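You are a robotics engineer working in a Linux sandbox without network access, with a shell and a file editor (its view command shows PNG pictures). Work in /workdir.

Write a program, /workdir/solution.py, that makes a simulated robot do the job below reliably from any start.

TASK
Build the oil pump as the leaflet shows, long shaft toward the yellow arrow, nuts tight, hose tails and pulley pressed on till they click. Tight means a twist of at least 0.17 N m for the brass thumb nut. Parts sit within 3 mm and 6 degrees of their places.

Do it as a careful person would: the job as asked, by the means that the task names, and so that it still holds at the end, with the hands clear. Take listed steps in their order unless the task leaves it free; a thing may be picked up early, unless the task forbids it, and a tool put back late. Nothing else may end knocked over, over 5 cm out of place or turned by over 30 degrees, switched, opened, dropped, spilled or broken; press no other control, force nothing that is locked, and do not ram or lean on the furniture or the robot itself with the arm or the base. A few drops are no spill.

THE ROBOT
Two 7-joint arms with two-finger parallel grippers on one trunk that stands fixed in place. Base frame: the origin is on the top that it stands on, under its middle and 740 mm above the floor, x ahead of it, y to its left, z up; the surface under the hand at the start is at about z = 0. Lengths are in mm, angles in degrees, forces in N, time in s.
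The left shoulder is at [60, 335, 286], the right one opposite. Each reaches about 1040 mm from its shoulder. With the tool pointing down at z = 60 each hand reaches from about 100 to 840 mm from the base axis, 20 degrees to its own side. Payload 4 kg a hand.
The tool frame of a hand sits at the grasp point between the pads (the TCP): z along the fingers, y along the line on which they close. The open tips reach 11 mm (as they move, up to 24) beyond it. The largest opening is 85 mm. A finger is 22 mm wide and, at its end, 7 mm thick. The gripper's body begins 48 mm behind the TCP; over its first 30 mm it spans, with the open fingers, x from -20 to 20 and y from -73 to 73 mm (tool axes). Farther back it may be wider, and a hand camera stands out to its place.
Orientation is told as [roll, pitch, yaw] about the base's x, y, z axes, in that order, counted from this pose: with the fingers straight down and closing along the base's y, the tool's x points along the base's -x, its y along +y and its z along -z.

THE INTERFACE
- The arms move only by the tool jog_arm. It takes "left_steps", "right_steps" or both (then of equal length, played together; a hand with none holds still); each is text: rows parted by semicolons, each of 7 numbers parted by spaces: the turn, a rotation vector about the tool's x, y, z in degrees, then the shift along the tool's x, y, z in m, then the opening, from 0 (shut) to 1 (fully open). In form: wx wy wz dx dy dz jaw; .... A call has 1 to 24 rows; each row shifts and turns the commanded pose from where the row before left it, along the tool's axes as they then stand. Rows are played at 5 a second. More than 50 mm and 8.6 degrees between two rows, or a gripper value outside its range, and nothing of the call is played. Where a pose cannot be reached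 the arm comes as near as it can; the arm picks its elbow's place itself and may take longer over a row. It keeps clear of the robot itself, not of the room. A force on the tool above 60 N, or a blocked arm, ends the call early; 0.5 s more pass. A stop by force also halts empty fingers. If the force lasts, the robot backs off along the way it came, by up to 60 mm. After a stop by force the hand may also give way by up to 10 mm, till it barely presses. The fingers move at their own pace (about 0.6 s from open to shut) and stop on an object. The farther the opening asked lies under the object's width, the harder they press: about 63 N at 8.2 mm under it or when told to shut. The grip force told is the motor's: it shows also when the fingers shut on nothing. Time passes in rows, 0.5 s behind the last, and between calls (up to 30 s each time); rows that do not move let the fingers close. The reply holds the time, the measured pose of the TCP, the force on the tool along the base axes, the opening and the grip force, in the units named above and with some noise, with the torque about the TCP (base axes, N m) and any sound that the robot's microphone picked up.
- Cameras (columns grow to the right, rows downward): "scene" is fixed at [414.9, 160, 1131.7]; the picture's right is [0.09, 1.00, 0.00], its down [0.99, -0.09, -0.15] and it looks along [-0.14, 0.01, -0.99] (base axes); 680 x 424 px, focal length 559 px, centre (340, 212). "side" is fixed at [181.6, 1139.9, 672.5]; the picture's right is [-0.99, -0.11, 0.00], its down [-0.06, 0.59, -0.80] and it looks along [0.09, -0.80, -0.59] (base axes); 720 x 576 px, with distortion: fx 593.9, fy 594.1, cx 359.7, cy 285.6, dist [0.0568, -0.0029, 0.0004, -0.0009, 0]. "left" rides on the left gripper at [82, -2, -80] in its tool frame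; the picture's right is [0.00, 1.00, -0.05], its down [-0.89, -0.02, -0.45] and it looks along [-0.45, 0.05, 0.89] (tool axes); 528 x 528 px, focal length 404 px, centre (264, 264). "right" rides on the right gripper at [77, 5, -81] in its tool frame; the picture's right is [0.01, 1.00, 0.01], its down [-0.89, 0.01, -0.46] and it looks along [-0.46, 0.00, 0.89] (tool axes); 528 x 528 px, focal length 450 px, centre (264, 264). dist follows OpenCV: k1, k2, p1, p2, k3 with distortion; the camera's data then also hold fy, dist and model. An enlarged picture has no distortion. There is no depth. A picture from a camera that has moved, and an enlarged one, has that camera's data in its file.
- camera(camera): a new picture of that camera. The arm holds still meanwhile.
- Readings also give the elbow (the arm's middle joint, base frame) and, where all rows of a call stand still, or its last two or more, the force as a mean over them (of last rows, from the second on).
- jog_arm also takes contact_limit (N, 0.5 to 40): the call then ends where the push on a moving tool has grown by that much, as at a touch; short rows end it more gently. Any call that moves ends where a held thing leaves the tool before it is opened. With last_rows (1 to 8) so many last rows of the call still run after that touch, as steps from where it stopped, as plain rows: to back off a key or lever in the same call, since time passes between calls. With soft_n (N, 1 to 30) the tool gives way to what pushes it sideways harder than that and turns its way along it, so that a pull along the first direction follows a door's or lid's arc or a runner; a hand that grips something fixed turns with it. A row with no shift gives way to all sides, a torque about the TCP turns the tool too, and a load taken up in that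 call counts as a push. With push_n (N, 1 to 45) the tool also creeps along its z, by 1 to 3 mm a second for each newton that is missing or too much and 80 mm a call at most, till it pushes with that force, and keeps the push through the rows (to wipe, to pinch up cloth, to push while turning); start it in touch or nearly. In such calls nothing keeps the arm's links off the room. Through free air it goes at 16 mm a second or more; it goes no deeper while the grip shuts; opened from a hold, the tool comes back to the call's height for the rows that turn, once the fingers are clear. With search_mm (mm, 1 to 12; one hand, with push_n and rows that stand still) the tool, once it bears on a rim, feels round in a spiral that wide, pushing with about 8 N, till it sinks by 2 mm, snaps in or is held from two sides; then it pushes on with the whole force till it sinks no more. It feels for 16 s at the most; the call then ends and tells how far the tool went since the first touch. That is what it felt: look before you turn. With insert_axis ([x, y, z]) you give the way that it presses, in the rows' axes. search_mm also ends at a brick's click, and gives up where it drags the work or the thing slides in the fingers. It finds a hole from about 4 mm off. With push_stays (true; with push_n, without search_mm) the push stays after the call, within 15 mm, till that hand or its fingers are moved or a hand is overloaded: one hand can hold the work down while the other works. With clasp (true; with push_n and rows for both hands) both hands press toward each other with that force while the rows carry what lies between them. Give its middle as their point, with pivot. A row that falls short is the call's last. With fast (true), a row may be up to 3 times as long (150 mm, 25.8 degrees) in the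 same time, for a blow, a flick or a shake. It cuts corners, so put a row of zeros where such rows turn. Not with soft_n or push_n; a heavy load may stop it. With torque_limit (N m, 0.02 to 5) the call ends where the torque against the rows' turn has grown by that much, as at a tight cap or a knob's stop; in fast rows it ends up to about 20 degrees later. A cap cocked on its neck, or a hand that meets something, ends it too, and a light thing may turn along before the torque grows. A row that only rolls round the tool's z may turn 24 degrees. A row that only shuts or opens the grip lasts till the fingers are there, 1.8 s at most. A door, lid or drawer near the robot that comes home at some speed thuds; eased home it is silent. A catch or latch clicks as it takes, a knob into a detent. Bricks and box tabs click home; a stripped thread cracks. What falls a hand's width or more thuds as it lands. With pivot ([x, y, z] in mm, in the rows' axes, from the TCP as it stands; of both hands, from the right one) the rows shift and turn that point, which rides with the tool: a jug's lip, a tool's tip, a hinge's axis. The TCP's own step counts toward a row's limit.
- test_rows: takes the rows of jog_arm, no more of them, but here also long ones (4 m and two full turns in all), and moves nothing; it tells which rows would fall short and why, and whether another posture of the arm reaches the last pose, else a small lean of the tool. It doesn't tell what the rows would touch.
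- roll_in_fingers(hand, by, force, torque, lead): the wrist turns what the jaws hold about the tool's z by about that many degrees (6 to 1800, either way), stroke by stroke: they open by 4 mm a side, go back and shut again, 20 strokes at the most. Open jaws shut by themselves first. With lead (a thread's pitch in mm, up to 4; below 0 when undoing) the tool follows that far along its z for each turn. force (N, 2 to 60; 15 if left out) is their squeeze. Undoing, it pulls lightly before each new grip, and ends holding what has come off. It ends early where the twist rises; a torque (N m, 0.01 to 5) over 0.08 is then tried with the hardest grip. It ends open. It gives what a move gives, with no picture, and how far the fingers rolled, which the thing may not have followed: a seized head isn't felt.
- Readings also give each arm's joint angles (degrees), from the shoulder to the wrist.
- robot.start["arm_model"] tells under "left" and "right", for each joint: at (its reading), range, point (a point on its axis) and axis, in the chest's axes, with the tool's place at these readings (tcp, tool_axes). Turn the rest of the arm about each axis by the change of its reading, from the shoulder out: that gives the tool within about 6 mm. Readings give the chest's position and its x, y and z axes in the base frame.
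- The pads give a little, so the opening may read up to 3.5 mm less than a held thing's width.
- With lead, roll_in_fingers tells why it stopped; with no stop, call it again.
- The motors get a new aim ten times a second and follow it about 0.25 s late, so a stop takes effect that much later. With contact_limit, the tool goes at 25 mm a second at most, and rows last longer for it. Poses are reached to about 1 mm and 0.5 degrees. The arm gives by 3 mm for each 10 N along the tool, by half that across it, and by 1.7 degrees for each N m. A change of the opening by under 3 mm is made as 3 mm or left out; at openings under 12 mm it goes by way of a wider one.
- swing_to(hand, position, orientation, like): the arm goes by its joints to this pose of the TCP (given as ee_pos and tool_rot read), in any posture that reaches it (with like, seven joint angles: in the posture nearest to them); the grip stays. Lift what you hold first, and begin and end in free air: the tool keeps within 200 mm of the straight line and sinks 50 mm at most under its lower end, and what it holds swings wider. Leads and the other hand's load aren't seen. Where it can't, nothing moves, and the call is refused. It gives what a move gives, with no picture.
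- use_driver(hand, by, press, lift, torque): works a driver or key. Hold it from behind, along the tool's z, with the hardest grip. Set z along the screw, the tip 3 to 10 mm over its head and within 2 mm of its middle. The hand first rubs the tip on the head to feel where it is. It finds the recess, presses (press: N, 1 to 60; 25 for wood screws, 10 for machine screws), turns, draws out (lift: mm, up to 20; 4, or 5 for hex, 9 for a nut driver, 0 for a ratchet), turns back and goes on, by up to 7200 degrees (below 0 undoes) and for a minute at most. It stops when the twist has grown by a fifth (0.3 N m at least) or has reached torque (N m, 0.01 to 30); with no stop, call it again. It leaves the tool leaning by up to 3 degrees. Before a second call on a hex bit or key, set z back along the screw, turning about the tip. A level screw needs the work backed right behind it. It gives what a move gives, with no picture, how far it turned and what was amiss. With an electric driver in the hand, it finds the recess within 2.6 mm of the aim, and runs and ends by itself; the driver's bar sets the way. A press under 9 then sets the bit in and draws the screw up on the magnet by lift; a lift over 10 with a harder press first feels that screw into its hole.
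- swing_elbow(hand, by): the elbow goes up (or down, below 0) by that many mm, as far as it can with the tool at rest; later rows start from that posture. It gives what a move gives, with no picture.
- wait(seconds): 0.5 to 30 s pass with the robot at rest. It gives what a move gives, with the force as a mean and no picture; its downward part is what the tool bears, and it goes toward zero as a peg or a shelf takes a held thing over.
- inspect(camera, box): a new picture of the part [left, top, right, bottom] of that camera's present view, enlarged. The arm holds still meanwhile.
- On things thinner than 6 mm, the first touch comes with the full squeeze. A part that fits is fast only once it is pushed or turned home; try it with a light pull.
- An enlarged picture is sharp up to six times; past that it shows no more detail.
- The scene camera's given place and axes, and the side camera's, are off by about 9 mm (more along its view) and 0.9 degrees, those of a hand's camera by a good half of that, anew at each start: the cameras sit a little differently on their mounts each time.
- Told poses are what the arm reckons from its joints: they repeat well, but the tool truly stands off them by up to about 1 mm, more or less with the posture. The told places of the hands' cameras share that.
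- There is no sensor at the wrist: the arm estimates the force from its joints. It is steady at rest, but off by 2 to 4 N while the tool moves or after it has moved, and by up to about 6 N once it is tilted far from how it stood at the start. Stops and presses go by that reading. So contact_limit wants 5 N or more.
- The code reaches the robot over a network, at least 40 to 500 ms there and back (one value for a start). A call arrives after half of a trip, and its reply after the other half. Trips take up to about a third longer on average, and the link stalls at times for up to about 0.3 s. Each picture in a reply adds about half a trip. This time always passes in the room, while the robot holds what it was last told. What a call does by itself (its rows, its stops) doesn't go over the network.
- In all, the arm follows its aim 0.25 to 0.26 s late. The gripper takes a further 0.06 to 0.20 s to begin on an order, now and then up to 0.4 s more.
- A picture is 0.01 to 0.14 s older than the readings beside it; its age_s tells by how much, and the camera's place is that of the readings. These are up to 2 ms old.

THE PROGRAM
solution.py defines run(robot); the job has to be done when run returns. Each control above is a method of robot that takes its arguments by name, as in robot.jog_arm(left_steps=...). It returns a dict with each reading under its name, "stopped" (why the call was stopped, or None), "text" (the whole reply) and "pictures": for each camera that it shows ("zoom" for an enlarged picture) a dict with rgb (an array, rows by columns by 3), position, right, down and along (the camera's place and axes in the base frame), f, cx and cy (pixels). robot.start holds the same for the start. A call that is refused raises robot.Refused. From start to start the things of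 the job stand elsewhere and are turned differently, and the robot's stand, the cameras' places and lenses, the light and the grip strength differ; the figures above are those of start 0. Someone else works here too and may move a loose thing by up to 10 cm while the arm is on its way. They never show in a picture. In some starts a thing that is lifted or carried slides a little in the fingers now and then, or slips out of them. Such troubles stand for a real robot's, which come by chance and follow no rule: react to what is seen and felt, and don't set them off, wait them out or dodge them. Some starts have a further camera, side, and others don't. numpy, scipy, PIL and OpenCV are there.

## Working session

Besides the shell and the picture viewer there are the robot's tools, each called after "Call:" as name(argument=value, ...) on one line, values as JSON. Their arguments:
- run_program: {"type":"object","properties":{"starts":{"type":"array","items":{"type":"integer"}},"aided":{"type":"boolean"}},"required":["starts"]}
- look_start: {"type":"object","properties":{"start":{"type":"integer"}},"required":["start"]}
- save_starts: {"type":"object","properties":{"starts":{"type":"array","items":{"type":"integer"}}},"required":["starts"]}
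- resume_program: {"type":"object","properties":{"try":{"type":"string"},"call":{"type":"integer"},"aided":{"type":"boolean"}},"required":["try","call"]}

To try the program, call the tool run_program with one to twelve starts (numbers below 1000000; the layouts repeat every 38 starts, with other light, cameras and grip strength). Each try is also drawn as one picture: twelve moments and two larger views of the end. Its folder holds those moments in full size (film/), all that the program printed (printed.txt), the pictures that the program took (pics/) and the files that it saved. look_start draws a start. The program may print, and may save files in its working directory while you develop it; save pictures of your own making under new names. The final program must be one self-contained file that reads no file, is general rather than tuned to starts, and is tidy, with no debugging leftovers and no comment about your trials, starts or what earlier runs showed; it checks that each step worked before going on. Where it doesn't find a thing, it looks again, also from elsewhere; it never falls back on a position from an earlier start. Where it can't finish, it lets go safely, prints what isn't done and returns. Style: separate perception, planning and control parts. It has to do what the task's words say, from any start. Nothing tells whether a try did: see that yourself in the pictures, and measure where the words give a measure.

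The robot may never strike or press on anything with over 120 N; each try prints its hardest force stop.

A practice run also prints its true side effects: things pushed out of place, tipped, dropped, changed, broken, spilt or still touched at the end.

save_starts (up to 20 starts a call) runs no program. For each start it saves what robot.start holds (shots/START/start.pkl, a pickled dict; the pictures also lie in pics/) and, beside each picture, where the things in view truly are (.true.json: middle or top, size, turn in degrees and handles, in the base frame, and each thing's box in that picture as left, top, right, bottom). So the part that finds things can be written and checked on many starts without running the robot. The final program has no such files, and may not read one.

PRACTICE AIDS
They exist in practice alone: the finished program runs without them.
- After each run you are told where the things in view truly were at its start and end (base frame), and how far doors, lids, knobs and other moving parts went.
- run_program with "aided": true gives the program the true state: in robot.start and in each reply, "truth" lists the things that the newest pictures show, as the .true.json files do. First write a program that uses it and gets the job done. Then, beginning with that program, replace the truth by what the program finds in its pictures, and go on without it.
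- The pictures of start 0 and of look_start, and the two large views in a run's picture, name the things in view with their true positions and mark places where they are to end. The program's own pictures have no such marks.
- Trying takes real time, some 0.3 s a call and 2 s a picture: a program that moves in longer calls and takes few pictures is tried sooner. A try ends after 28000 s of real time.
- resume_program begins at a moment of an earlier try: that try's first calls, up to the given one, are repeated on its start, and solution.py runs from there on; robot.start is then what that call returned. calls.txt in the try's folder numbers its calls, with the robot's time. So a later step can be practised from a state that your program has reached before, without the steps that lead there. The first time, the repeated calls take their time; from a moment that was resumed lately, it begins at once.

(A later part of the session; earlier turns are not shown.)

```bash
cd /workdir; cat src/60_arm.py src/70_cell.py
```

```text
# ======================================================================================
# Control
# ======================================================================================

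class Setback(Exception):
    """A step did not work out and has to be tried anew."""


class Dropped(Setback):
    """The part has left the fingers."""

    def __init__(self, body):
        super().__init__(f"the {PARTS[body.kind].name} slipped out of the fingers")
        self.body = body


@dataclass
class Load:
    """A part in the fingers."""
    body: Body                # in the tool's frame, as the camera sees it
    bias: np.ndarray          # from there to where it truly is
    width: float

    @property
    def pose(self):
        return self.body.pose @ self.bias


class Arm:
    """One arm with its gripper and camera."""

    def __init__(self, robot, hand):
        self.robot, self.hand = robot, hand
        self.kinematics = Kinematics(robot.start, hand)
        self.jaw, self.load, self.clicks = WIDEST, None, 0
        self._read(robot.start)
        self.aim = self.pose      # the commanded pose, from which the tool hangs as on a spring
        self.correction = np.eye(4)
        self.lens = View(robot.start["pictures"][hand])
        self.mount = inverse(self.pose) @ self.lens.told
        self.lens.usable = ~self.lens.cover([self.fingers()], 4)
        self.pump_pose = None     # where this arm reckons the pump to be
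        self.shunned = []         # tool poses that did not work

    def _read(self, reply):
        rotation = Rotation.from_euler("xyz", reply[f"{self.hand}_tool_rot"], degrees=True).as_matrix()
        self.pose = pose(reply[f"{self.hand}_ee_pos"], rotation @ TOOL_DOWN)
        self.joints = np.array(reply[f"{self.hand}_joint angles"], float)
        self.force = np.array(reply[f"{self.hand}_force"], float)
        self.moment = np.array(reply[f"{self.hand}_moment"], float)
        self.opening = float(reply[f"{self.hand}_opening"])
        self.stopped = reply["stopped"]
        self.clicks += any(sound in reply["text"].partition("heard:")[2] for sound in ("snap", "click"))

    def call(self, control, path=(), **arguments):
        """Gives an order that moves the aim along a path, and notices if the part in the fingers gets lost."""
        self._read(getattr(self.robot, control)(**arguments))
        if self.stopped:
            self.aim = nearest_on(path, self.pose) if "line" in self.stopped else self.pose
        elif path:
            self.aim = path[-1]
        if self.load and self.opening < self.load.width - 2.5:
            load, self.load = self.load, None
            self.grip(0)
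            if self.opening < 3:
                raise Dropped(load.body.at(self.pose @ load.pose))
            self.load = Load(load.body, load.bias, self.opening)

    def play(self, poses, **options):
        """Aims at one tool pose after the other, one to a row.  Tells whether all rows were played."""
        for k in range(0, len(poses), 24):
            path, rows = [self.aim] + poses[k:k + 24], []
            for a, b in itertools.pairwise(path):
                step = inverse(a) @ b
                numbers = (*turn_vector(step[:3, :3]), *step[:3, 3] / 1000, self.jaw / WIDEST)
                rows.append(" ".join(f"{number:.6f}" for number in numbers))
            self.call("jog_arm", path, **{f"{self.hand}_steps": "; ".join(rows)}, **options)
            if self.stopped or max(gap(self.pose, self.aim)) > 15:
                return False
        return True

    def reckon(self):
        """In free air the tool is at its aim but for a little play; this keeps the two from drifting apart."""
        self.aim = blend(self.aim, self.pose, 0.4 if max(gap(self.aim, self.pose)) < 1.5 else 1.0)

    def move(self, goal, step=ROW_MM):
        self.play(straight(self.aim, goal, step) + [goal])
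        self.reckon()

    def approach(self, goal, step, force):
        """Moves toward a pose until a touch of this force.  Tells whether it got there."""
        return self.play(straight(self.aim, goal, step), contact_limit=force) and gap(self.pose, goal)[0] < 2.5

    def rest(self):
        self.call("wait", seconds=0.5)

    def swing(self, goal):
        """Goes to a pose joint by joint, which also sets the elbow upright.  Tells whether it could."""
        angles = Rotation.from_matrix(goal[:3, :3] @ TOOL_DOWN).as_euler("xyz", degrees=True)
        try:
            self.call("swing_to", [self.aim, goal], hand=self.hand, position=goal[:3, 3].round(2).tolist(),
                      orientation=angles.round(2).tolist(), like=self.kinematics.posture(goal).round(1).tolist())
        except self.robot.Refused:
            return False
        return not self.stopped

    def travel(self, route):
        """Follows a route: by rows, or by swings if rows would tip the elbow over.  Tells whether it arrived."""
        goal, height = route.goal, route.height
        path = transit(self.kinematics, self.joints, self.aim, goal, height, route.tuck)
        if not self.kinematics.keeps_elbow_up(self.joints, path):
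            height += 40
            if self.pose[2, 3] < height - 5:
                self.move(raised(self.pose, height))
            for waypoint in swing_stages(self.kinematics, self.joints, path, height):
                if not self.swing(waypoint):
                    break
            path = transit(self.kinematics, self.joints, self.aim, goal, height,
                           route.tuck * (gap(self.pose, raised(goal, height))[0] > 100))
        arrived = self.play(path + [goal])
        self.reckon()
        if arrived and max(gap(self.aim, goal)) > 2:
            self.move(goal, 12)
        return gap(self.pose, goal)[0] < 5

    def grip(self, opening):
        self.jaw = float(np.clip(opening, 0, WIDEST))
        self.play([self.aim])

    def rise(self, distance):
        self.move(shifted(self.pose, distance * Z), 20)

    def relax(self):
        """Takes all force off the tool."""
        if max(gap(self.aim, self.pose)) > 1:
            self.play(straight(self.aim, self.pose, 8))

    def wiggle(self, centre, radius, swing):
        """Bears down lightly while the tool circles, and swings to and fro about a point."""
        start = shifted(self.aim, Z * (self.pose[2, 3] - self.aim[2, 3]))
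        tools = [shifted(spun(start, centre, swing * np.sin(2 * phase)), radius * np.sin(phase) * level(344 * phase))
                 for phase in np.linspace(0, np.pi, 24)]
        self.play([bearing_down(self.kinematics, tool, 3) for tool in tools])
        self.relax()

    def press(self, force, done):
        """Presses straight down ever harder, up to this force, until `done()`; then eases off."""
        self.relax()
        start, idle, trim = self.pose, self.force, np.zeros(3)
        for _ in range(20):
            push, moved = self.force - idle, (self.pose - start)[:3, 3]
            if done() or push[2] > force or np.linalg.norm(self.force) > 52:
                break
            trim += (0.4 * (push - np.clip(push, -1, 1)) - 0.5 * moved) * (1, 1, 0)
            lead = self.pose[2, 3] - self.aim[2, 3] + min(4.0, 1.2 + (force - push[2]) / 3)
            self.play([bearing_down(self.kinematics, shifted(start, trim + moved * Z), lead)] * 2)
        self.relax()

    def roll(self, angle, step=ROW_DEGREES, **options):
        """Turns the tool about its own axis.  Tells whether it got all the way."""
        angles = np.linspace(0, angle, 1 + int(np.ceil(abs(angle) / step)))[1:]
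        return self.play([self.aim @ pose(rotation=turn(Z * part)) for part in angles], **options)

    def fingers(self):
        return gripper(self.pose, self.opening, whole=False)

    def held(self):
        return self.load.body.at(self.pose @ self.load.pose)

    def let_go(self):
        """Opens the fingers, and lifts them clear of the part."""
        top = self.held().skin[:, 2].max()
        self.relax()
        self.load = None
        self.grip(self.opening + 8)
        self.rise(max(45, top + 15 - self.fingers().skin[:, 2].min()))

    def look(self, point=None, radius=None):
        """A new view from the hand: the whole picture, or enlarged round a point."""
        if point is None:
            return View(self.robot.camera(camera=self.hand)["pictures"][self.hand], self.correction)
        lens = self.lens.seen_from(self.pose @ self.mount @ self.correction)
        size = min(lens.usable.shape)
        half = int(np.clip(radius * lens.pixels_per_mm(point), size / 12, size / 2))
        u, v = np.clip(lens.project(point), half, size - half).astype(int).tolist()
        return self._enlarged([u - half, v - half, u + half, v + half])

    def close_up(self, point, radius):
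        """An enlarged view round a point, with the fingers marked as of no use."""
        view = self.look(point, radius)
        view.usable &= ~view.cover([self.fingers()])
        return view

    def look_sharply(self):
        """The whole picture at twice the detail."""
        size = min(self.lens.usable.shape)
        side = size * 6 // 11
        corners = itertools.product((0, size - side), repeat=2)
        tiles = [self._enlarged([u, v, u + side, v + side]) for u, v in corners]
        return stitched(self.look(), tiles)

    def _enlarged(self, box):
        return View(self.robot.inspect(camera=self.hand, box=box)["pictures"]["zoom"], self.correction)

    def spheres(self):
        return self.kinematics.spheres(self.joints)

    def distrust(self, tool):
        """The cost of a pose near which things have gone wrong."""
        return 40 * sum(d < 20 and a < 35 for d, a in (gap(tool, shunned) for shunned in self.shunned))

    def reluctance(self, tool):
        """The cost of bringing this hand to a pose from where it is."""
        return self.distrust(tool) + abs(self.kinematics.posture(tool) - self.joints).max() / 40


class Workcell:
    """Both arms and what they know of the bench: moving about, and looking for things."""

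    def __init__(self, robot):
        self.robot = robot
        self.arms = {hand: Arm(robot, hand) for hand in HANDS}
        self.scene = None
        self.last_used = None

    @property
    def ready_arms(self):
        return [arm for arm in self.arms.values() if arm.pump_pose is not None]

    def other(self, arm):
        return next(other for other in self.arms.values() if other is not arm)

    def go(self, arm, goal, above_bench=150.0):
        """Brings a hand to a pose in free air, after the other arm has made way."""
        scene, idle = self.scene, self.other(arm)
        route = plan_route(scene, arm, goal, scene.bench + above_bench)
        if idle is self.last_used or arm_gap(swept_spheres(idle.kinematics, [idle.joints]), route.spheres) < 50:
            retreat = plan_parking(scene, idle, route.spheres)
            if arm_gap(retreat.spheres, swept_spheres(arm.kinematics, [arm.joints])) < 25:
                arm.travel(plan_parking(scene, arm, retreat.spheres))
                route = plan_route(scene, arm, goal, scene.bench + above_bench)
                retreat = plan_parking(scene, idle, route.spheres)
            idle.travel(retreat)
        self.last_used = arm
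        if arm.pump_pose is not None:
            scene.anchor(arm.pump_pose)
        if not arm.travel(route):
            arm.shunned.append(goal)
            raise Setback(f"the {arm.hand} hand did not get where it was sent")

    def without_robot(self, view, arm=None, margin=8):
        """The view with the arms, and the fingers of the hand that took it, marked as of no use."""
        for each in self.arms.values():
            centres, radii = each.spheres()
            view.hide_spheres(centres[:UPPER_ARM + 3] if each is arm else centres, radii + margin)
        if arm:
            view.usable &= ~view.cover([arm.fingers()], margin / 2)
        return view

    def get_ready(self):
        """Finds the pump's base and lets each hand measure it."""
        pictures = self.robot.start["pictures"]
        for attempt in range(3):
            if not self.ready_arms:
                if attempt:
                    pictures = {name: self.robot.camera(camera=name)["pictures"][name] for name in pictures}
                self.find_pump(pictures)
            for arm in sorted(self.arms.values(), key=lambda arm: gap(arm.pose, self.scene.pump.pose)[0]):
                if arm not in self.ready_arms:
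                    with contextlib.suppress(Setback):
                        self.calibrate(arm, 105 - 25 * attempt)
        if not self.ready_arms:
            raise Setback("the pump's base could not be measured")

    def find_pump(self, pictures):
        views = {name: self.without_robot(View(picture), self.arms.get(name), 12) for name, picture in pictures.items()}
        evidence = [View(picture) for picture in pictures.values()]
        score, x, y, yaw = spot_pump(evidence)
        for arm, swing in itertools.product(self.arms.values(), (1, -2)):
            if score > 0.14:
                break
            rotation = turn(X * (-25 if arm.hand == "left" else 25) * swing) @ arm.pose[:3, :3]
            arm.move(pose(arm.pose[:3, 3], rotation))
            evidence.append(arm.look())
            score, x, y, yaw = spot_pump(evidence)
        if score == 0:
            raise Setback("the pump's base was not found")
        shoulders = [arm.kinematics.shoulder for arm in self.arms.values()]
        self.scene = scene = Scene(Body("base", pose((x, y, 28), turn(Z * yaw)), 0.96), shoulders)
        for name in sorted(views, key=lambda name: name != "scene"):
            free = bare_bench(views[name], scene.relief.likely_bench(scene.bench))
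            scene.relief.carve(views[name], free, scene.bench, 8 if name in HANDS else 20)
        scene.relief.lower([scene.pump.middle, 0 * X] + shoulders, (150, 130, 130, 130), (0, 0, 0, 0))
        for arm in self.arms.values():
            centres, radii = arm.spheres()
            scene.relief.lower(centres, radii + 20, centres[:, 2] - radii - 20)

    def calibrate(self, arm, spin):
        """Measures the base, by sight and touch, together with the seat of this hand's camera."""
        scene = self.scene
        left, middle, right = calibration_poses(scene, arm.kinematics, spin)
        arm.jaw, views, pad_views = 30.0, [], []
        for tool in sorted([left, right], key=arm.reluctance) + [middle]:
            self.go(arm, tool, 160)
            arm.grip(arm.jaw)
            views.append(self.without_robot(arm.look(scene.pump.middle, 90), arm))
            pads = Body("pads", arm.pose, shape=pads_shape(arm.opening))
            pad_views.append((arm.look(pads.middle, 32), pads))
        results = [(*calibrate(views, scene.pump, *pair, 15), pair) for pair in pad_views]
        base, correction, pair = max(results, key=lambda result: result[0].score)
        if base.score < 0.5:
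            raise Setback("the pump's base was not recognised")
        scene.pump, arm.correction, arm.jaw = base, correction, 8.0
        _, tool = plan_touch(scene, arm, base.world([(0, 24, 0), (0, -24, 0)]), arm.jaw)
        if tool is not None:
            self.go(arm, shifted(tool, 60 * Z), 100)
            arm.move(shifted(tool, 7 * Z), 20)
            if not arm.approach(shifted(tool, -8 * Z), 1.5, 6):
                arm.press(6, lambda: arm.pose[2, 3] < tool[2, 3] - 8)
                felt = base.at(shifted(base.pose, Z * (arm.pose[2, 3] - tool[2, 3])))
                result = calibrate(views, felt, *pair, 0.01)
                if result[0].score > base.score - 0.15:
                    scene.pump, arm.correction = result
            arm.rise(60)
        arm.pump_pose = scene.pump.pose

    def watch(self, arm):
        """Takes a sharp view from where the hand is, and brings the scene up to date with it."""
        scene = self.scene
        arm.rest()
        view = self.without_robot(arm.look_sharply(), arm, 4)
        bare = bare_bench(view, scene.relief.likely_bench(scene.bench))
        if bare.any():
            Finder(view, bare, scene).update()
        known = view.cover([scene.pump] + scene.loose, 12) & view.usable
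        scene.relief.carve(view, bare | known, scene.bench, 2)
        return view

    def search(self, centre, spread, kinds, most_views):
        """Looks over the bench, first near a centre, until all parts of these kinds are known."""
        scene, grid = self.scene, self.scene.relief.grid
        points = grid.points(scene.bench)
        away = np.linalg.norm((points - centre)[..., :2], axis=-1)
        interest = np.exp(-away / spread) + 0.01 * np.exp(-away / 500)
        for count in range(most_views):
            if all(map(scene.knows_all, kinds)):
                break
            low = morph(scene.relief.height < 100, cv2.MORPH_DILATE, 3)
            weights = interest * np.where(low, 1.0, 0.1) * morph(scene.relief.bench, cv2.MORPH_DILATE, 8)
            target = points[np.unravel_index(ndimage.gaussian_filter(weights, 10).argmax(), grid.shape)]
            options, distance = [], min(490, 280 + spread + 60 * count)
            for arm in self.ready_arms:
                merit, tool = plan_vantage(scene, arm, target, distance, points[::3, ::3].reshape(-1, 3),
                                           weights[::3, ::3].ravel())
                options.append((merit + 8 * (arm is self.last_used), arm, tool))
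            _, arm, tool = max(options, key=rating)
            interest[np.linalg.norm(points - target, axis=-1) < 130] *= 0.4
            if tool is not None:
                arm.jaw = WIDEST
                arm.shunned.append(tool)
                with contextlib.suppress(Setback):
                    self.go(arm, tool, 250)
                view = self.watch(arm)
                view.usable = morph(view.usable, cv2.MORPH_ERODE, 25)
                interest[view.shows(view.project(points), 60) & (unit(view.eye - points)[..., 2] > 0.65)] *= 0.08
```

```bash
cd /workdir; cat src/80_job.py
```

```text
# ======================================================================================
# The job
# ======================================================================================

ATTEMPTS = 10             # for each part
PRESS_FORCE = 43.0
NUT_TORQUES = ((6, 9), (0.42, 0.2))       # turns, and the twist then asked: weak pads may slip before the higher one


class Handling(Workcell):
    """Taking loose parts, and putting them down."""

    def __init__(self, robot):
        super().__init__(robot)
        self.last_seen = {}   # kind: where one went missing

    def miss(self, body, fallen=False):
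        """Notes that a part is no longer where it was."""
        self.scene.loose = [other for other in self.scene.loose if np.linalg.norm(other.middle - body.middle) > 6]
        self.last_seen[body.kind] = body.middle
        if fallen:
            self.scene.upset.add(body.kind)

    def choose(self, kind, place):
        """(part, grasp) for the next part of a kind: straight to its place if that goes well, else to the bench."""
        scene = self.scene
        if kind in self.last_seen:
            self.search(self.last_seen.pop(kind), 90, [kind], 4)
        if not any(body.kind == kind and scene.doubted(body) < 2 for body in scene.loose):
            self.search(scene.pump.middle, 500, [kind], 12)
        planners = [GraspPlanner(scene, self.ready_arms, body, place) for body in scene.loose if body.kind == kind]
        options = []
        for direct, planner in itertools.product((True, False), planners):
            body = planner.moving
            in_the_way = body.skin[:, 2].min() > scene.pump.pose[2, 3] - 15
            extra = 70 * scene.doubted(body) - 200 * in_the_way + 70 * (not direct)
            if all(cost > extra + 50 * (not direct) for cost, _, _ in options):
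                grasp = planner.grasp(body, planner.seat_goals if direct else planner.bench_goals)
                options.append((grasp.cost + extra, body, grasp))
        cost, body, grasp = min(options, key=rating, default=(np.inf, None, None))
        if np.isinf(cost):
            for planner in planners:
                self.miss(planner.moving)
                self.drag_free(planner.moving)
            raise Setback(f"no {PARTS[kind].name} was {'within reach' if planners else 'found'}")
        return body, grasp

    def toucher(self, point, loose=None):
        """(tool pose, arm) for laying shut fingers on a point; the pose is None if no hand can."""
        options = [(*plan_touch(self.scene, arm, [point], 0, loose), arm) for arm in self.ready_arms]
        return min(options, key=lambda option: option[0] - 12 * (option[2] is self.last_used))[1:]

    def drag_free(self, body):
        """Draws a part that the fingers cannot get round toward the open, under their tips."""
        top, step = plan_drag(self.scene, body)
        tool, arm = self.toucher(top, body)
        if tool is not None:
            arm.jaw = 0.0
            self.go(arm, shifted(tool, 40 * Z))
            arm.grip(0)
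            arm.approach(shifted(tool, -2 * Z), 3, 6)
            arm.play([bearing_down(arm.kinematics, shifted(arm.pose, share * step), 2)
                      for share in np.linspace(0, 1, 10)], contact_limit=15)
            arm.rise(60)
            self.scene.upset.add(body.kind)

    def take(self, body, grasp):
        """Looks at a part from close by, grips it and lifts it."""
        scene, arm = self.scene, grasp.arm
        arm.jaw, bench = grasp.opening, scene.bench
        arm.shunned.append(grasp.tool)
        self.go(arm, hovering(grasp.tool))
        expected = grasp.body.at(shifted(grasp.body.pose, (scene.bench - bench) * Z))
        others = scene.bodies(body)
        view = arm.close_up(expected.middle, expected.reach + (25 if body.kind in GEARS else 14))
        seen = recognise(expected, view, others)
        if seen.score < (0.25 if scene.doubted(body) or body.kind == "dowel" else 0.42):
            scene.doubts.append(body.middle)
            self.miss(body)
            raise Setback(f"the {PARTS[body.kind].name} was not where it had been")
        scene.loose[scene.loose.index(body)] = seen
        if seen.kind != body.kind or gap(seen.pose, expected.pose)[1] > 45:
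            arm.shunned.pop()
            seen.lead = 0.3
            raise Setback(f"the {PARTS[body.kind].name} had been mistaken")
        tool = carried_over(grasp.tool, grasp.body, seen)
        arm.approach(tool @ pose(-55 * Z), 20, 12)
        arm.approach(tool, 5, 9)
        if gap(arm.pose, tool)[0] < 3:
            arm.grip(0)
        if not 0.52 * grasp.width < arm.opening < grasp.width + 3:
            arm.grip(grasp.opening)
            arm.move(hovering(tool), 20)
            scene.doubts.append(seen.middle)
            self.miss(seen, fallen=True)
            raise Setback(f"the {PARTS[body.kind].name} was not gripped")
        arm.shunned.pop()
        scene.loose.remove(seen)
        view, others = arm.look(seen.middle, seen.reach + 4), others + [arm.fingers()]
        held, bias = measure_held(seen, view, others, arm.pose, False), pose()
        if is_upright(seen):
            standing = measure_loose(seen, [view], others)
            held = measure_held(standing, view, others, arm.pose, False)
            if max(gap(held.pose, standing.pose)) < 3:
                bias = inverse(held.pose) @ standing.pose
        arm.load = Load(held.at(inverse(arm.pose) @ held.pose), bias, arm.opening)
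        arm.move(shifted(arm.pose, 25 * Z), 6)

    def check_load(self, arm):
        """Measures how the part now sits in the fingers.  Tells whether that could be seen."""
        body = arm.load.body.at(arm.pose @ arm.load.body.pose)
        view = arm.look(body.middle, body.reach + 8)
        seen = measure_held(body, view, [self.scene.pump, arm.fingers()], arm.pose, True)
        if seen.score > 0.3:
            arm.load.body = seen.at(inverse(arm.pose) @ seen.pose)
        return seen.score > 0.3

    def destination(self, arm, place, on_bench=False):
        """Where the part in the hand is best put, on its seat or on the bench; None if it cannot be."""
        held = arm.held()
        planner = GraspPlanner(self.scene, self.ready_arms, held, place)
        goals = planner.bench_goals if on_bench else planner.seat_goals
        return planner.destination(arm, held, arm.pose, arm.opening, goals)[1]

    def put_down(self, arm, place):
        """Sets the part on the bench where it can best be taken again."""
        goal = self.destination(arm, place, on_bench=True)
        if goal is None:
            raise Setback(f"there was no room to put the {PARTS[arm.load.body.kind].name} down")
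        arm.shunned.append(goal.pose @ inverse(arm.load.pose))
        self.go(arm, shifted(goal.pose, 25 * Z) @ inverse(arm.load.pose))
        arm.shunned.pop()
        self.check_load(arm)
        tool = goal.pose @ inverse(arm.load.pose)
        arm.approach(shifted(tool, 12 * Z), 5, 9)
        arm.approach(shifted(tool, -2.5 * Z), 2, 6)
        self.scene.loose.append(goal)
        arm.let_go()

    def fetch(self, kind, place):
        """(arm, goal) once a part of this kind is in a hand in such a way that it can go to its place."""
        for _ in range(4):
            for arm in self.ready_arms:
                if arm.load:
                    self.put_down(arm, place)
            body, grasp = self.choose(kind, place)
            self.take(body, grasp)
            goal = self.destination(grasp.arm, place) if grasp.direct else None
            if goal:
                return grasp.arm, goal
        raise Setback(f"no hand could bring the {PARTS[kind].name} to its place")


class Assembly(Handling):
    """Fitting the parts to the pump, one after the other."""

    def build(self):
        self.get_ready()
        self.search(self.scene.pump.middle, 500, list(PARTS), 9)
        for kind, part in PARTS.items():
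            for place in part.places:
                self.fit(kind, place)

    def fit(self, kind, place):
        """Fetches a part, puts it in, and makes sure by sight and touch that it is home."""
        scene, yaw, trouble = self.scene, None, None
        for _ in range(ATTEMPTS):
            try:
                felt_home = False
                if yaw is None:
                    arm, goal = self.fetch(kind, place)
                    yaw, felt_home = self.insert(arm, place, goal)
                seen = self.examine(arm, kind, place, yaw)
                rise = np.inf if seen is None else scene.pump.local(seen.pose[:3, 3])[2] - PARTS[kind].home
                if not (felt_home and rise < 2):
                    rise = self.drive_home(arm, kind, place, yaw, seen, felt_home)
                if abs(rise) < 2:
                    scene.build_in(kind, place, seen or scene.seat(kind, place, yaw=yaw))
                    return
                stuck, yaw = scene.seat(kind, place, PARTS[kind].home + max(rise, 0), yaw), None
                if rise > 0 and seen:
                    scene.loose.append(stuck)
                else:
                    self.miss(stuck, fallen=True)
                raise Setback(f"the {PARTS[kind].name} did not go home")
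            except Setback as setback:
                trouble = setback
                print(f"Trying again: {setback}.")
                if isinstance(setback, Dropped):
                    self.miss(setback.body, fallen=True)
                    if np.linalg.norm(scene.pump.local(setback.body.pose[:3, 3])[:2] - place) < 8:
                        arm, yaw = self.last_used, scene.yaw_of(setback.body)
        raise trouble

    def insert(self, arm, place, goal):
        """Puts the part in the hand into its place and lets go.  Gives its turn, and whether it was felt to go home."""
        scene, kind, part = self.scene, goal.kind, PARTS[goal.kind]
        for attempt in range(3):
            yaw = scene.yaw_of(goal)
            if kind == "short gear":
                driving = heading(scene.fitted["long gear", SHAFTS[0]][:, 0])
                yaw += wrap(TOOTH_PITCH / 2 - driving - yaw, TOOTH_PITCH)

            def tool_at(height):
                return scene.seat(kind, place, height, yaw).pose @ inverse(arm.load.pose)

            self.go(arm, tool_at(part.mouth + 22), 100)
            if not self.check_load(arm):
                arm.shunned.append(tool_at(part.release))
            elif max(gap(tool_at(part.mouth + 22), arm.pose)) < 4 or self.still_fits(arm, place, yaw):
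                arm.move(tool_at(part.mouth + 8), 8)
                around = scene.pump.world((*place, min(part.mouth, COVER_TOP)))
                view = arm.close_up(around, 50 if goal.reach < 60 else 100)
                scene.anchor(measure_pump(scene.pump, view, [arm.held()]).pose)
                arm.approach(tool_at(part.mouth + 3), 5, 10)
                clicks = arm.clicks
                if self.lower_in(arm, part, tool_at, attempt):
                    if part.fit == "thread":
                        return yaw, self.run_down(arm, place)
                    arm.let_go()
                    return yaw, part.fit == "loose" or part.fit == "snap" and arm.clicks > clicks
                arm.shunned.append(tool_at(part.release))
                arm.move(raised(arm.pose, tool_at(part.mouth + 22)[2, 3]), 8)
            goal = self.destination(arm, place)
            if goal is None:
                break
        raise Setback(f"the {part.name} did not go in")

    def still_fits(self, arm, place, yaw):
        """Whether a part that has slid in the fingers can still be seated with this turn."""
        held = arm.held()
        planner = GraspPlanner(self.scene, self.ready_arms, held, place)
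        tool = self.scene.seat(held.kind, place, planner.part.release, yaw).pose @ inverse(arm.load.pose)
        return bool(planner.seat_goals(held, arm.pose)) and np.isfinite(planner.release_cost(arm, tool, arm.opening))

    def lower_in(self, arm, part, tool_at, attempt):
        """Lowers the part into what guides it, feeling for the way.  Tells whether it is in far enough to let go."""
        clicks = arm.clicks

        def height():
            return self.scene.pump.local(arm.held().pose[:3, 3])[2]

        def pressed():
            return arm.clicks > clicks or height() < part.release + (0.3 if part.fit == "tight" else -3)

        low_enough = {"loose": part.home + 1.5, "thread": part.mouth - 2.5}.get(part.fit, part.mouth - 3)
        arm.approach(tool_at(part.release - 1.5), 3, 8)
        for radius in (2.5, 4, 5.5):
            if height() < low_enough or part.fit != "loose" and radius > 2.5 and height() < part.mouth - 0.7:
                break
            arm.wiggle(arm.held().middle, radius, {TOOTH_PITCH: 20, 180: 2, 360: 2}.get(part.period, 0))
            arm.approach(shifted(arm.pose, Z * (part.release - 1.5 - height())), 3, 8)
        if part.fit in ("tight", "snap"):
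            arm.press(PRESS_FORCE if height() < part.mouth + 0.5 + attempt else 15, pressed)
        return height() < low_enough + 0.5 + attempt

    def run_down(self, arm, place):
        """Starts the nut in the fingers on its stud, screws it down and leaves it.  Tells whether it came tight."""
        centre, start = arm.held().middle, arm.pose
        forward = plan_stroke(self.scene, arm, start)[1]
        arm.play([bearing_down(arm.kinematics, spun(start, centre, -angle), 2)
                  for angle in np.arange(0, min(forward, 190) + 1, 8)])
        arm.relax()
        arm.load = None
        return self.tighten(arm, place)

    def tighten(self, arm, place):
        """Turns the nut between the fingers, stroke by stroke, until the twist rises three times running."""
        pump, width, tight = self.scene.pump, 25 * self.scene.pump.scale, False
        arm.grip(width + 8)
        arm.move(pose(pump.world((*place, COVER_TOP + 12)) + fingertip(width) * Z,
                      turn_onto(arm.aim[:3, 2], -Z) @ arm.aim[:3, :3]), 5)
        back, forward = plan_stroke(self.scene, arm, arm.aim)
        stroke = np.clip(forward - back - 20, 40, 200)
        arm.roll(max(back, (back + forward - stroke) / 2 - 10))
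        for turns in np.arange(0, 11, stroke / 360):
            torque, begin = float(np.interp(turns, *NUT_TORQUES)), arm.aim
            arm.grip(0)
            if not arm.roll(stroke, torque_limit=torque):
                tight = not any(arm.roll(12, 2, torque_limit=min(torque, 0.28)) for _ in range(2))
            arm.grip(width + 8)
            if tight:
                break
            arm.roll(20 - (heading((inverse(begin) @ arm.aim)[:, 0]) + 20) % 360)
            if max(gap(arm.aim, begin)) > 0.5:
                arm.move(begin)
        arm.rise(45)
        return tight

    def examine(self, arm, kind, place, yaw):
        """The part as it is seen at its place, or None.  A second look is taken from another side."""
        scene = self.scene
        for look in range(2):
            seat = scene.seat(kind, place, yaw=yaw)
            if look or arm is not self.last_used or gap(arm.pose, seat.pose)[0] > 200:
                arm.jaw = 40.0
                self.go(arm, max(calibration_poses(scene, arm.kinematics, 70), key=lambda tool: gap(tool, arm.pose)[1]))
            view = arm.close_up(seat.middle, max(seat.reach + 15, 50))
            scene.anchor(measure_pump(scene.pump, view, [seat]).pose)
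            seat = scene.seat(kind, place, yaw=yaw)
            seen = measure_seated(seat, view, [scene.pump.at(shifted(scene.pump.pose, -Z))])
            if seen.score > 0.33 and (kind != "bush" or is_bronze(view, seen.world(circle(8.2, 13.9)))):
                return seen
        return None

    def drive_home(self, arm, kind, place, yaw, seen, felt_home):
        """Presses or screws a part home.  Gives how far above home it is then felt; below it if it is not there."""
        scene, part = self.scene, PARTS[kind]
        if kind == "bush" and seen is None:
            return -np.inf
        force = PRESS_FORCE if part.fit in ("tight", "snap") else 22
        rise = max(self.press_on(scene.seat(kind, place, yaw=yaw), crown, force) for crown in part.crowns)
        if part.fit == "thread" and rise > -2 and (rise > 2 or not felt_home):
            self.tighten_anew(scene.seat(kind, place, part.home + rise), place)
            rise = self.press_on(scene.seat(kind, place), part.crowns[0], force)
        return rise

    def press_on(self, seat, crown, force):
        """Presses on a point of a part's top with shut fingers.  Gives how far above home that point then is."""
        scene, part, pump = self.scene, PARTS[seat.kind], self.scene.pump
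        tool, arm = self.toucher(seat.world(crown))
        if tool is None:
            raise Setback(f"no hand could press on the {part.name}")
        arm.jaw = 0.0
        self.go(arm, shifted(tool, (part.mouth - part.home + 20) * Z), 100)
        tool = scene.pump.pose @ inverse(pump.pose) @ tool
        arm.grip(0)
        clicks = arm.clicks

        def rise():
            return (arm.pose[2, 3] - tool[2, 3]) / pump.scale

        arm.approach(shifted(tool, -3 * Z), 3, 8)
        if rise() > -2.5:
            arm.press(force, lambda: arm.clicks > clicks or rise() < (-3 if part.fit == "snap" else 0.3))
        felt = rise()
        arm.rise(50)
        return felt

    def tighten_anew(self, nut, place):
        """Backs a nut off a little, so that its thread can catch, and screws it down again."""
        scene = self.scene
        planner = GraspPlanner(scene, self.ready_arms, nut, place)
        grasp, pump = planner.grasp(nut, planner.seat_goals), scene.pump
        if np.isinf(grasp.cost):
            raise Setback("no hand could reach the nut")
        arm = grasp.arm
        goal = planner.destination(arm, nut, grasp.tool, grasp.width, planner.seat_goals)[1]
        tool = pose(nut.pose[:3, 3], goal.pose[:3, :3]) @ inverse(nut.pose) @ grasp.tool
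        arm.jaw = grasp.width + 8
        self.go(arm, shifted(tool, 50 * Z), 100)
        if not arm.approach(scene.pump.pose @ inverse(pump.pose) @ tool, 5, 9):
            arm.rise(50)
            raise Setback("the fingers did not get round the nut")
        back, forward = plan_stroke(scene, arm, arm.aim)
        arm.roll(forward)
        arm.grip(0)
        arm.roll(back - forward)
        if not self.tighten(arm, place):
            raise Setback("the nut did not come tight")

    def unfinished(self):
        fitted = self.scene.fitted if self.scene else {}
        return [part.name for kind, part in PARTS.items() for place in part.places if (kind, place) not in fitted]

    def clear_hands(self):
        """Puts down what is still held, and takes the hands away from the work."""
        for arm in self.ready_arms:
            for _ in range(3):
                if arm.load:
                    with contextlib.suppress(Setback):
                        self.put_down(arm, PARTS[arm.load.body.kind].places[0])
            if arm.load:
                with contextlib.suppress(Setback):
                    arm.approach(resting(arm.held(), self.scene.bench).pose @ inverse(arm.load.pose), 5, 7)
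                    arm.let_go()
        if self.last_used:
            idle = self.other(self.last_used)
            self.last_used.travel(plan_parking(self.scene, self.last_used, swept_spheres(idle.kinematics, [idle.joints])))


def run(robot):
    job = Assembly(robot)
    try:
        job.build()
        print("The oil pump is built.")
    except (Setback, robot.Refused) as trouble:
        print(f"Stopped: {trouble}. Not fitted: {', '.join(job.unfinished())}.")
    job.clear_hands()
```

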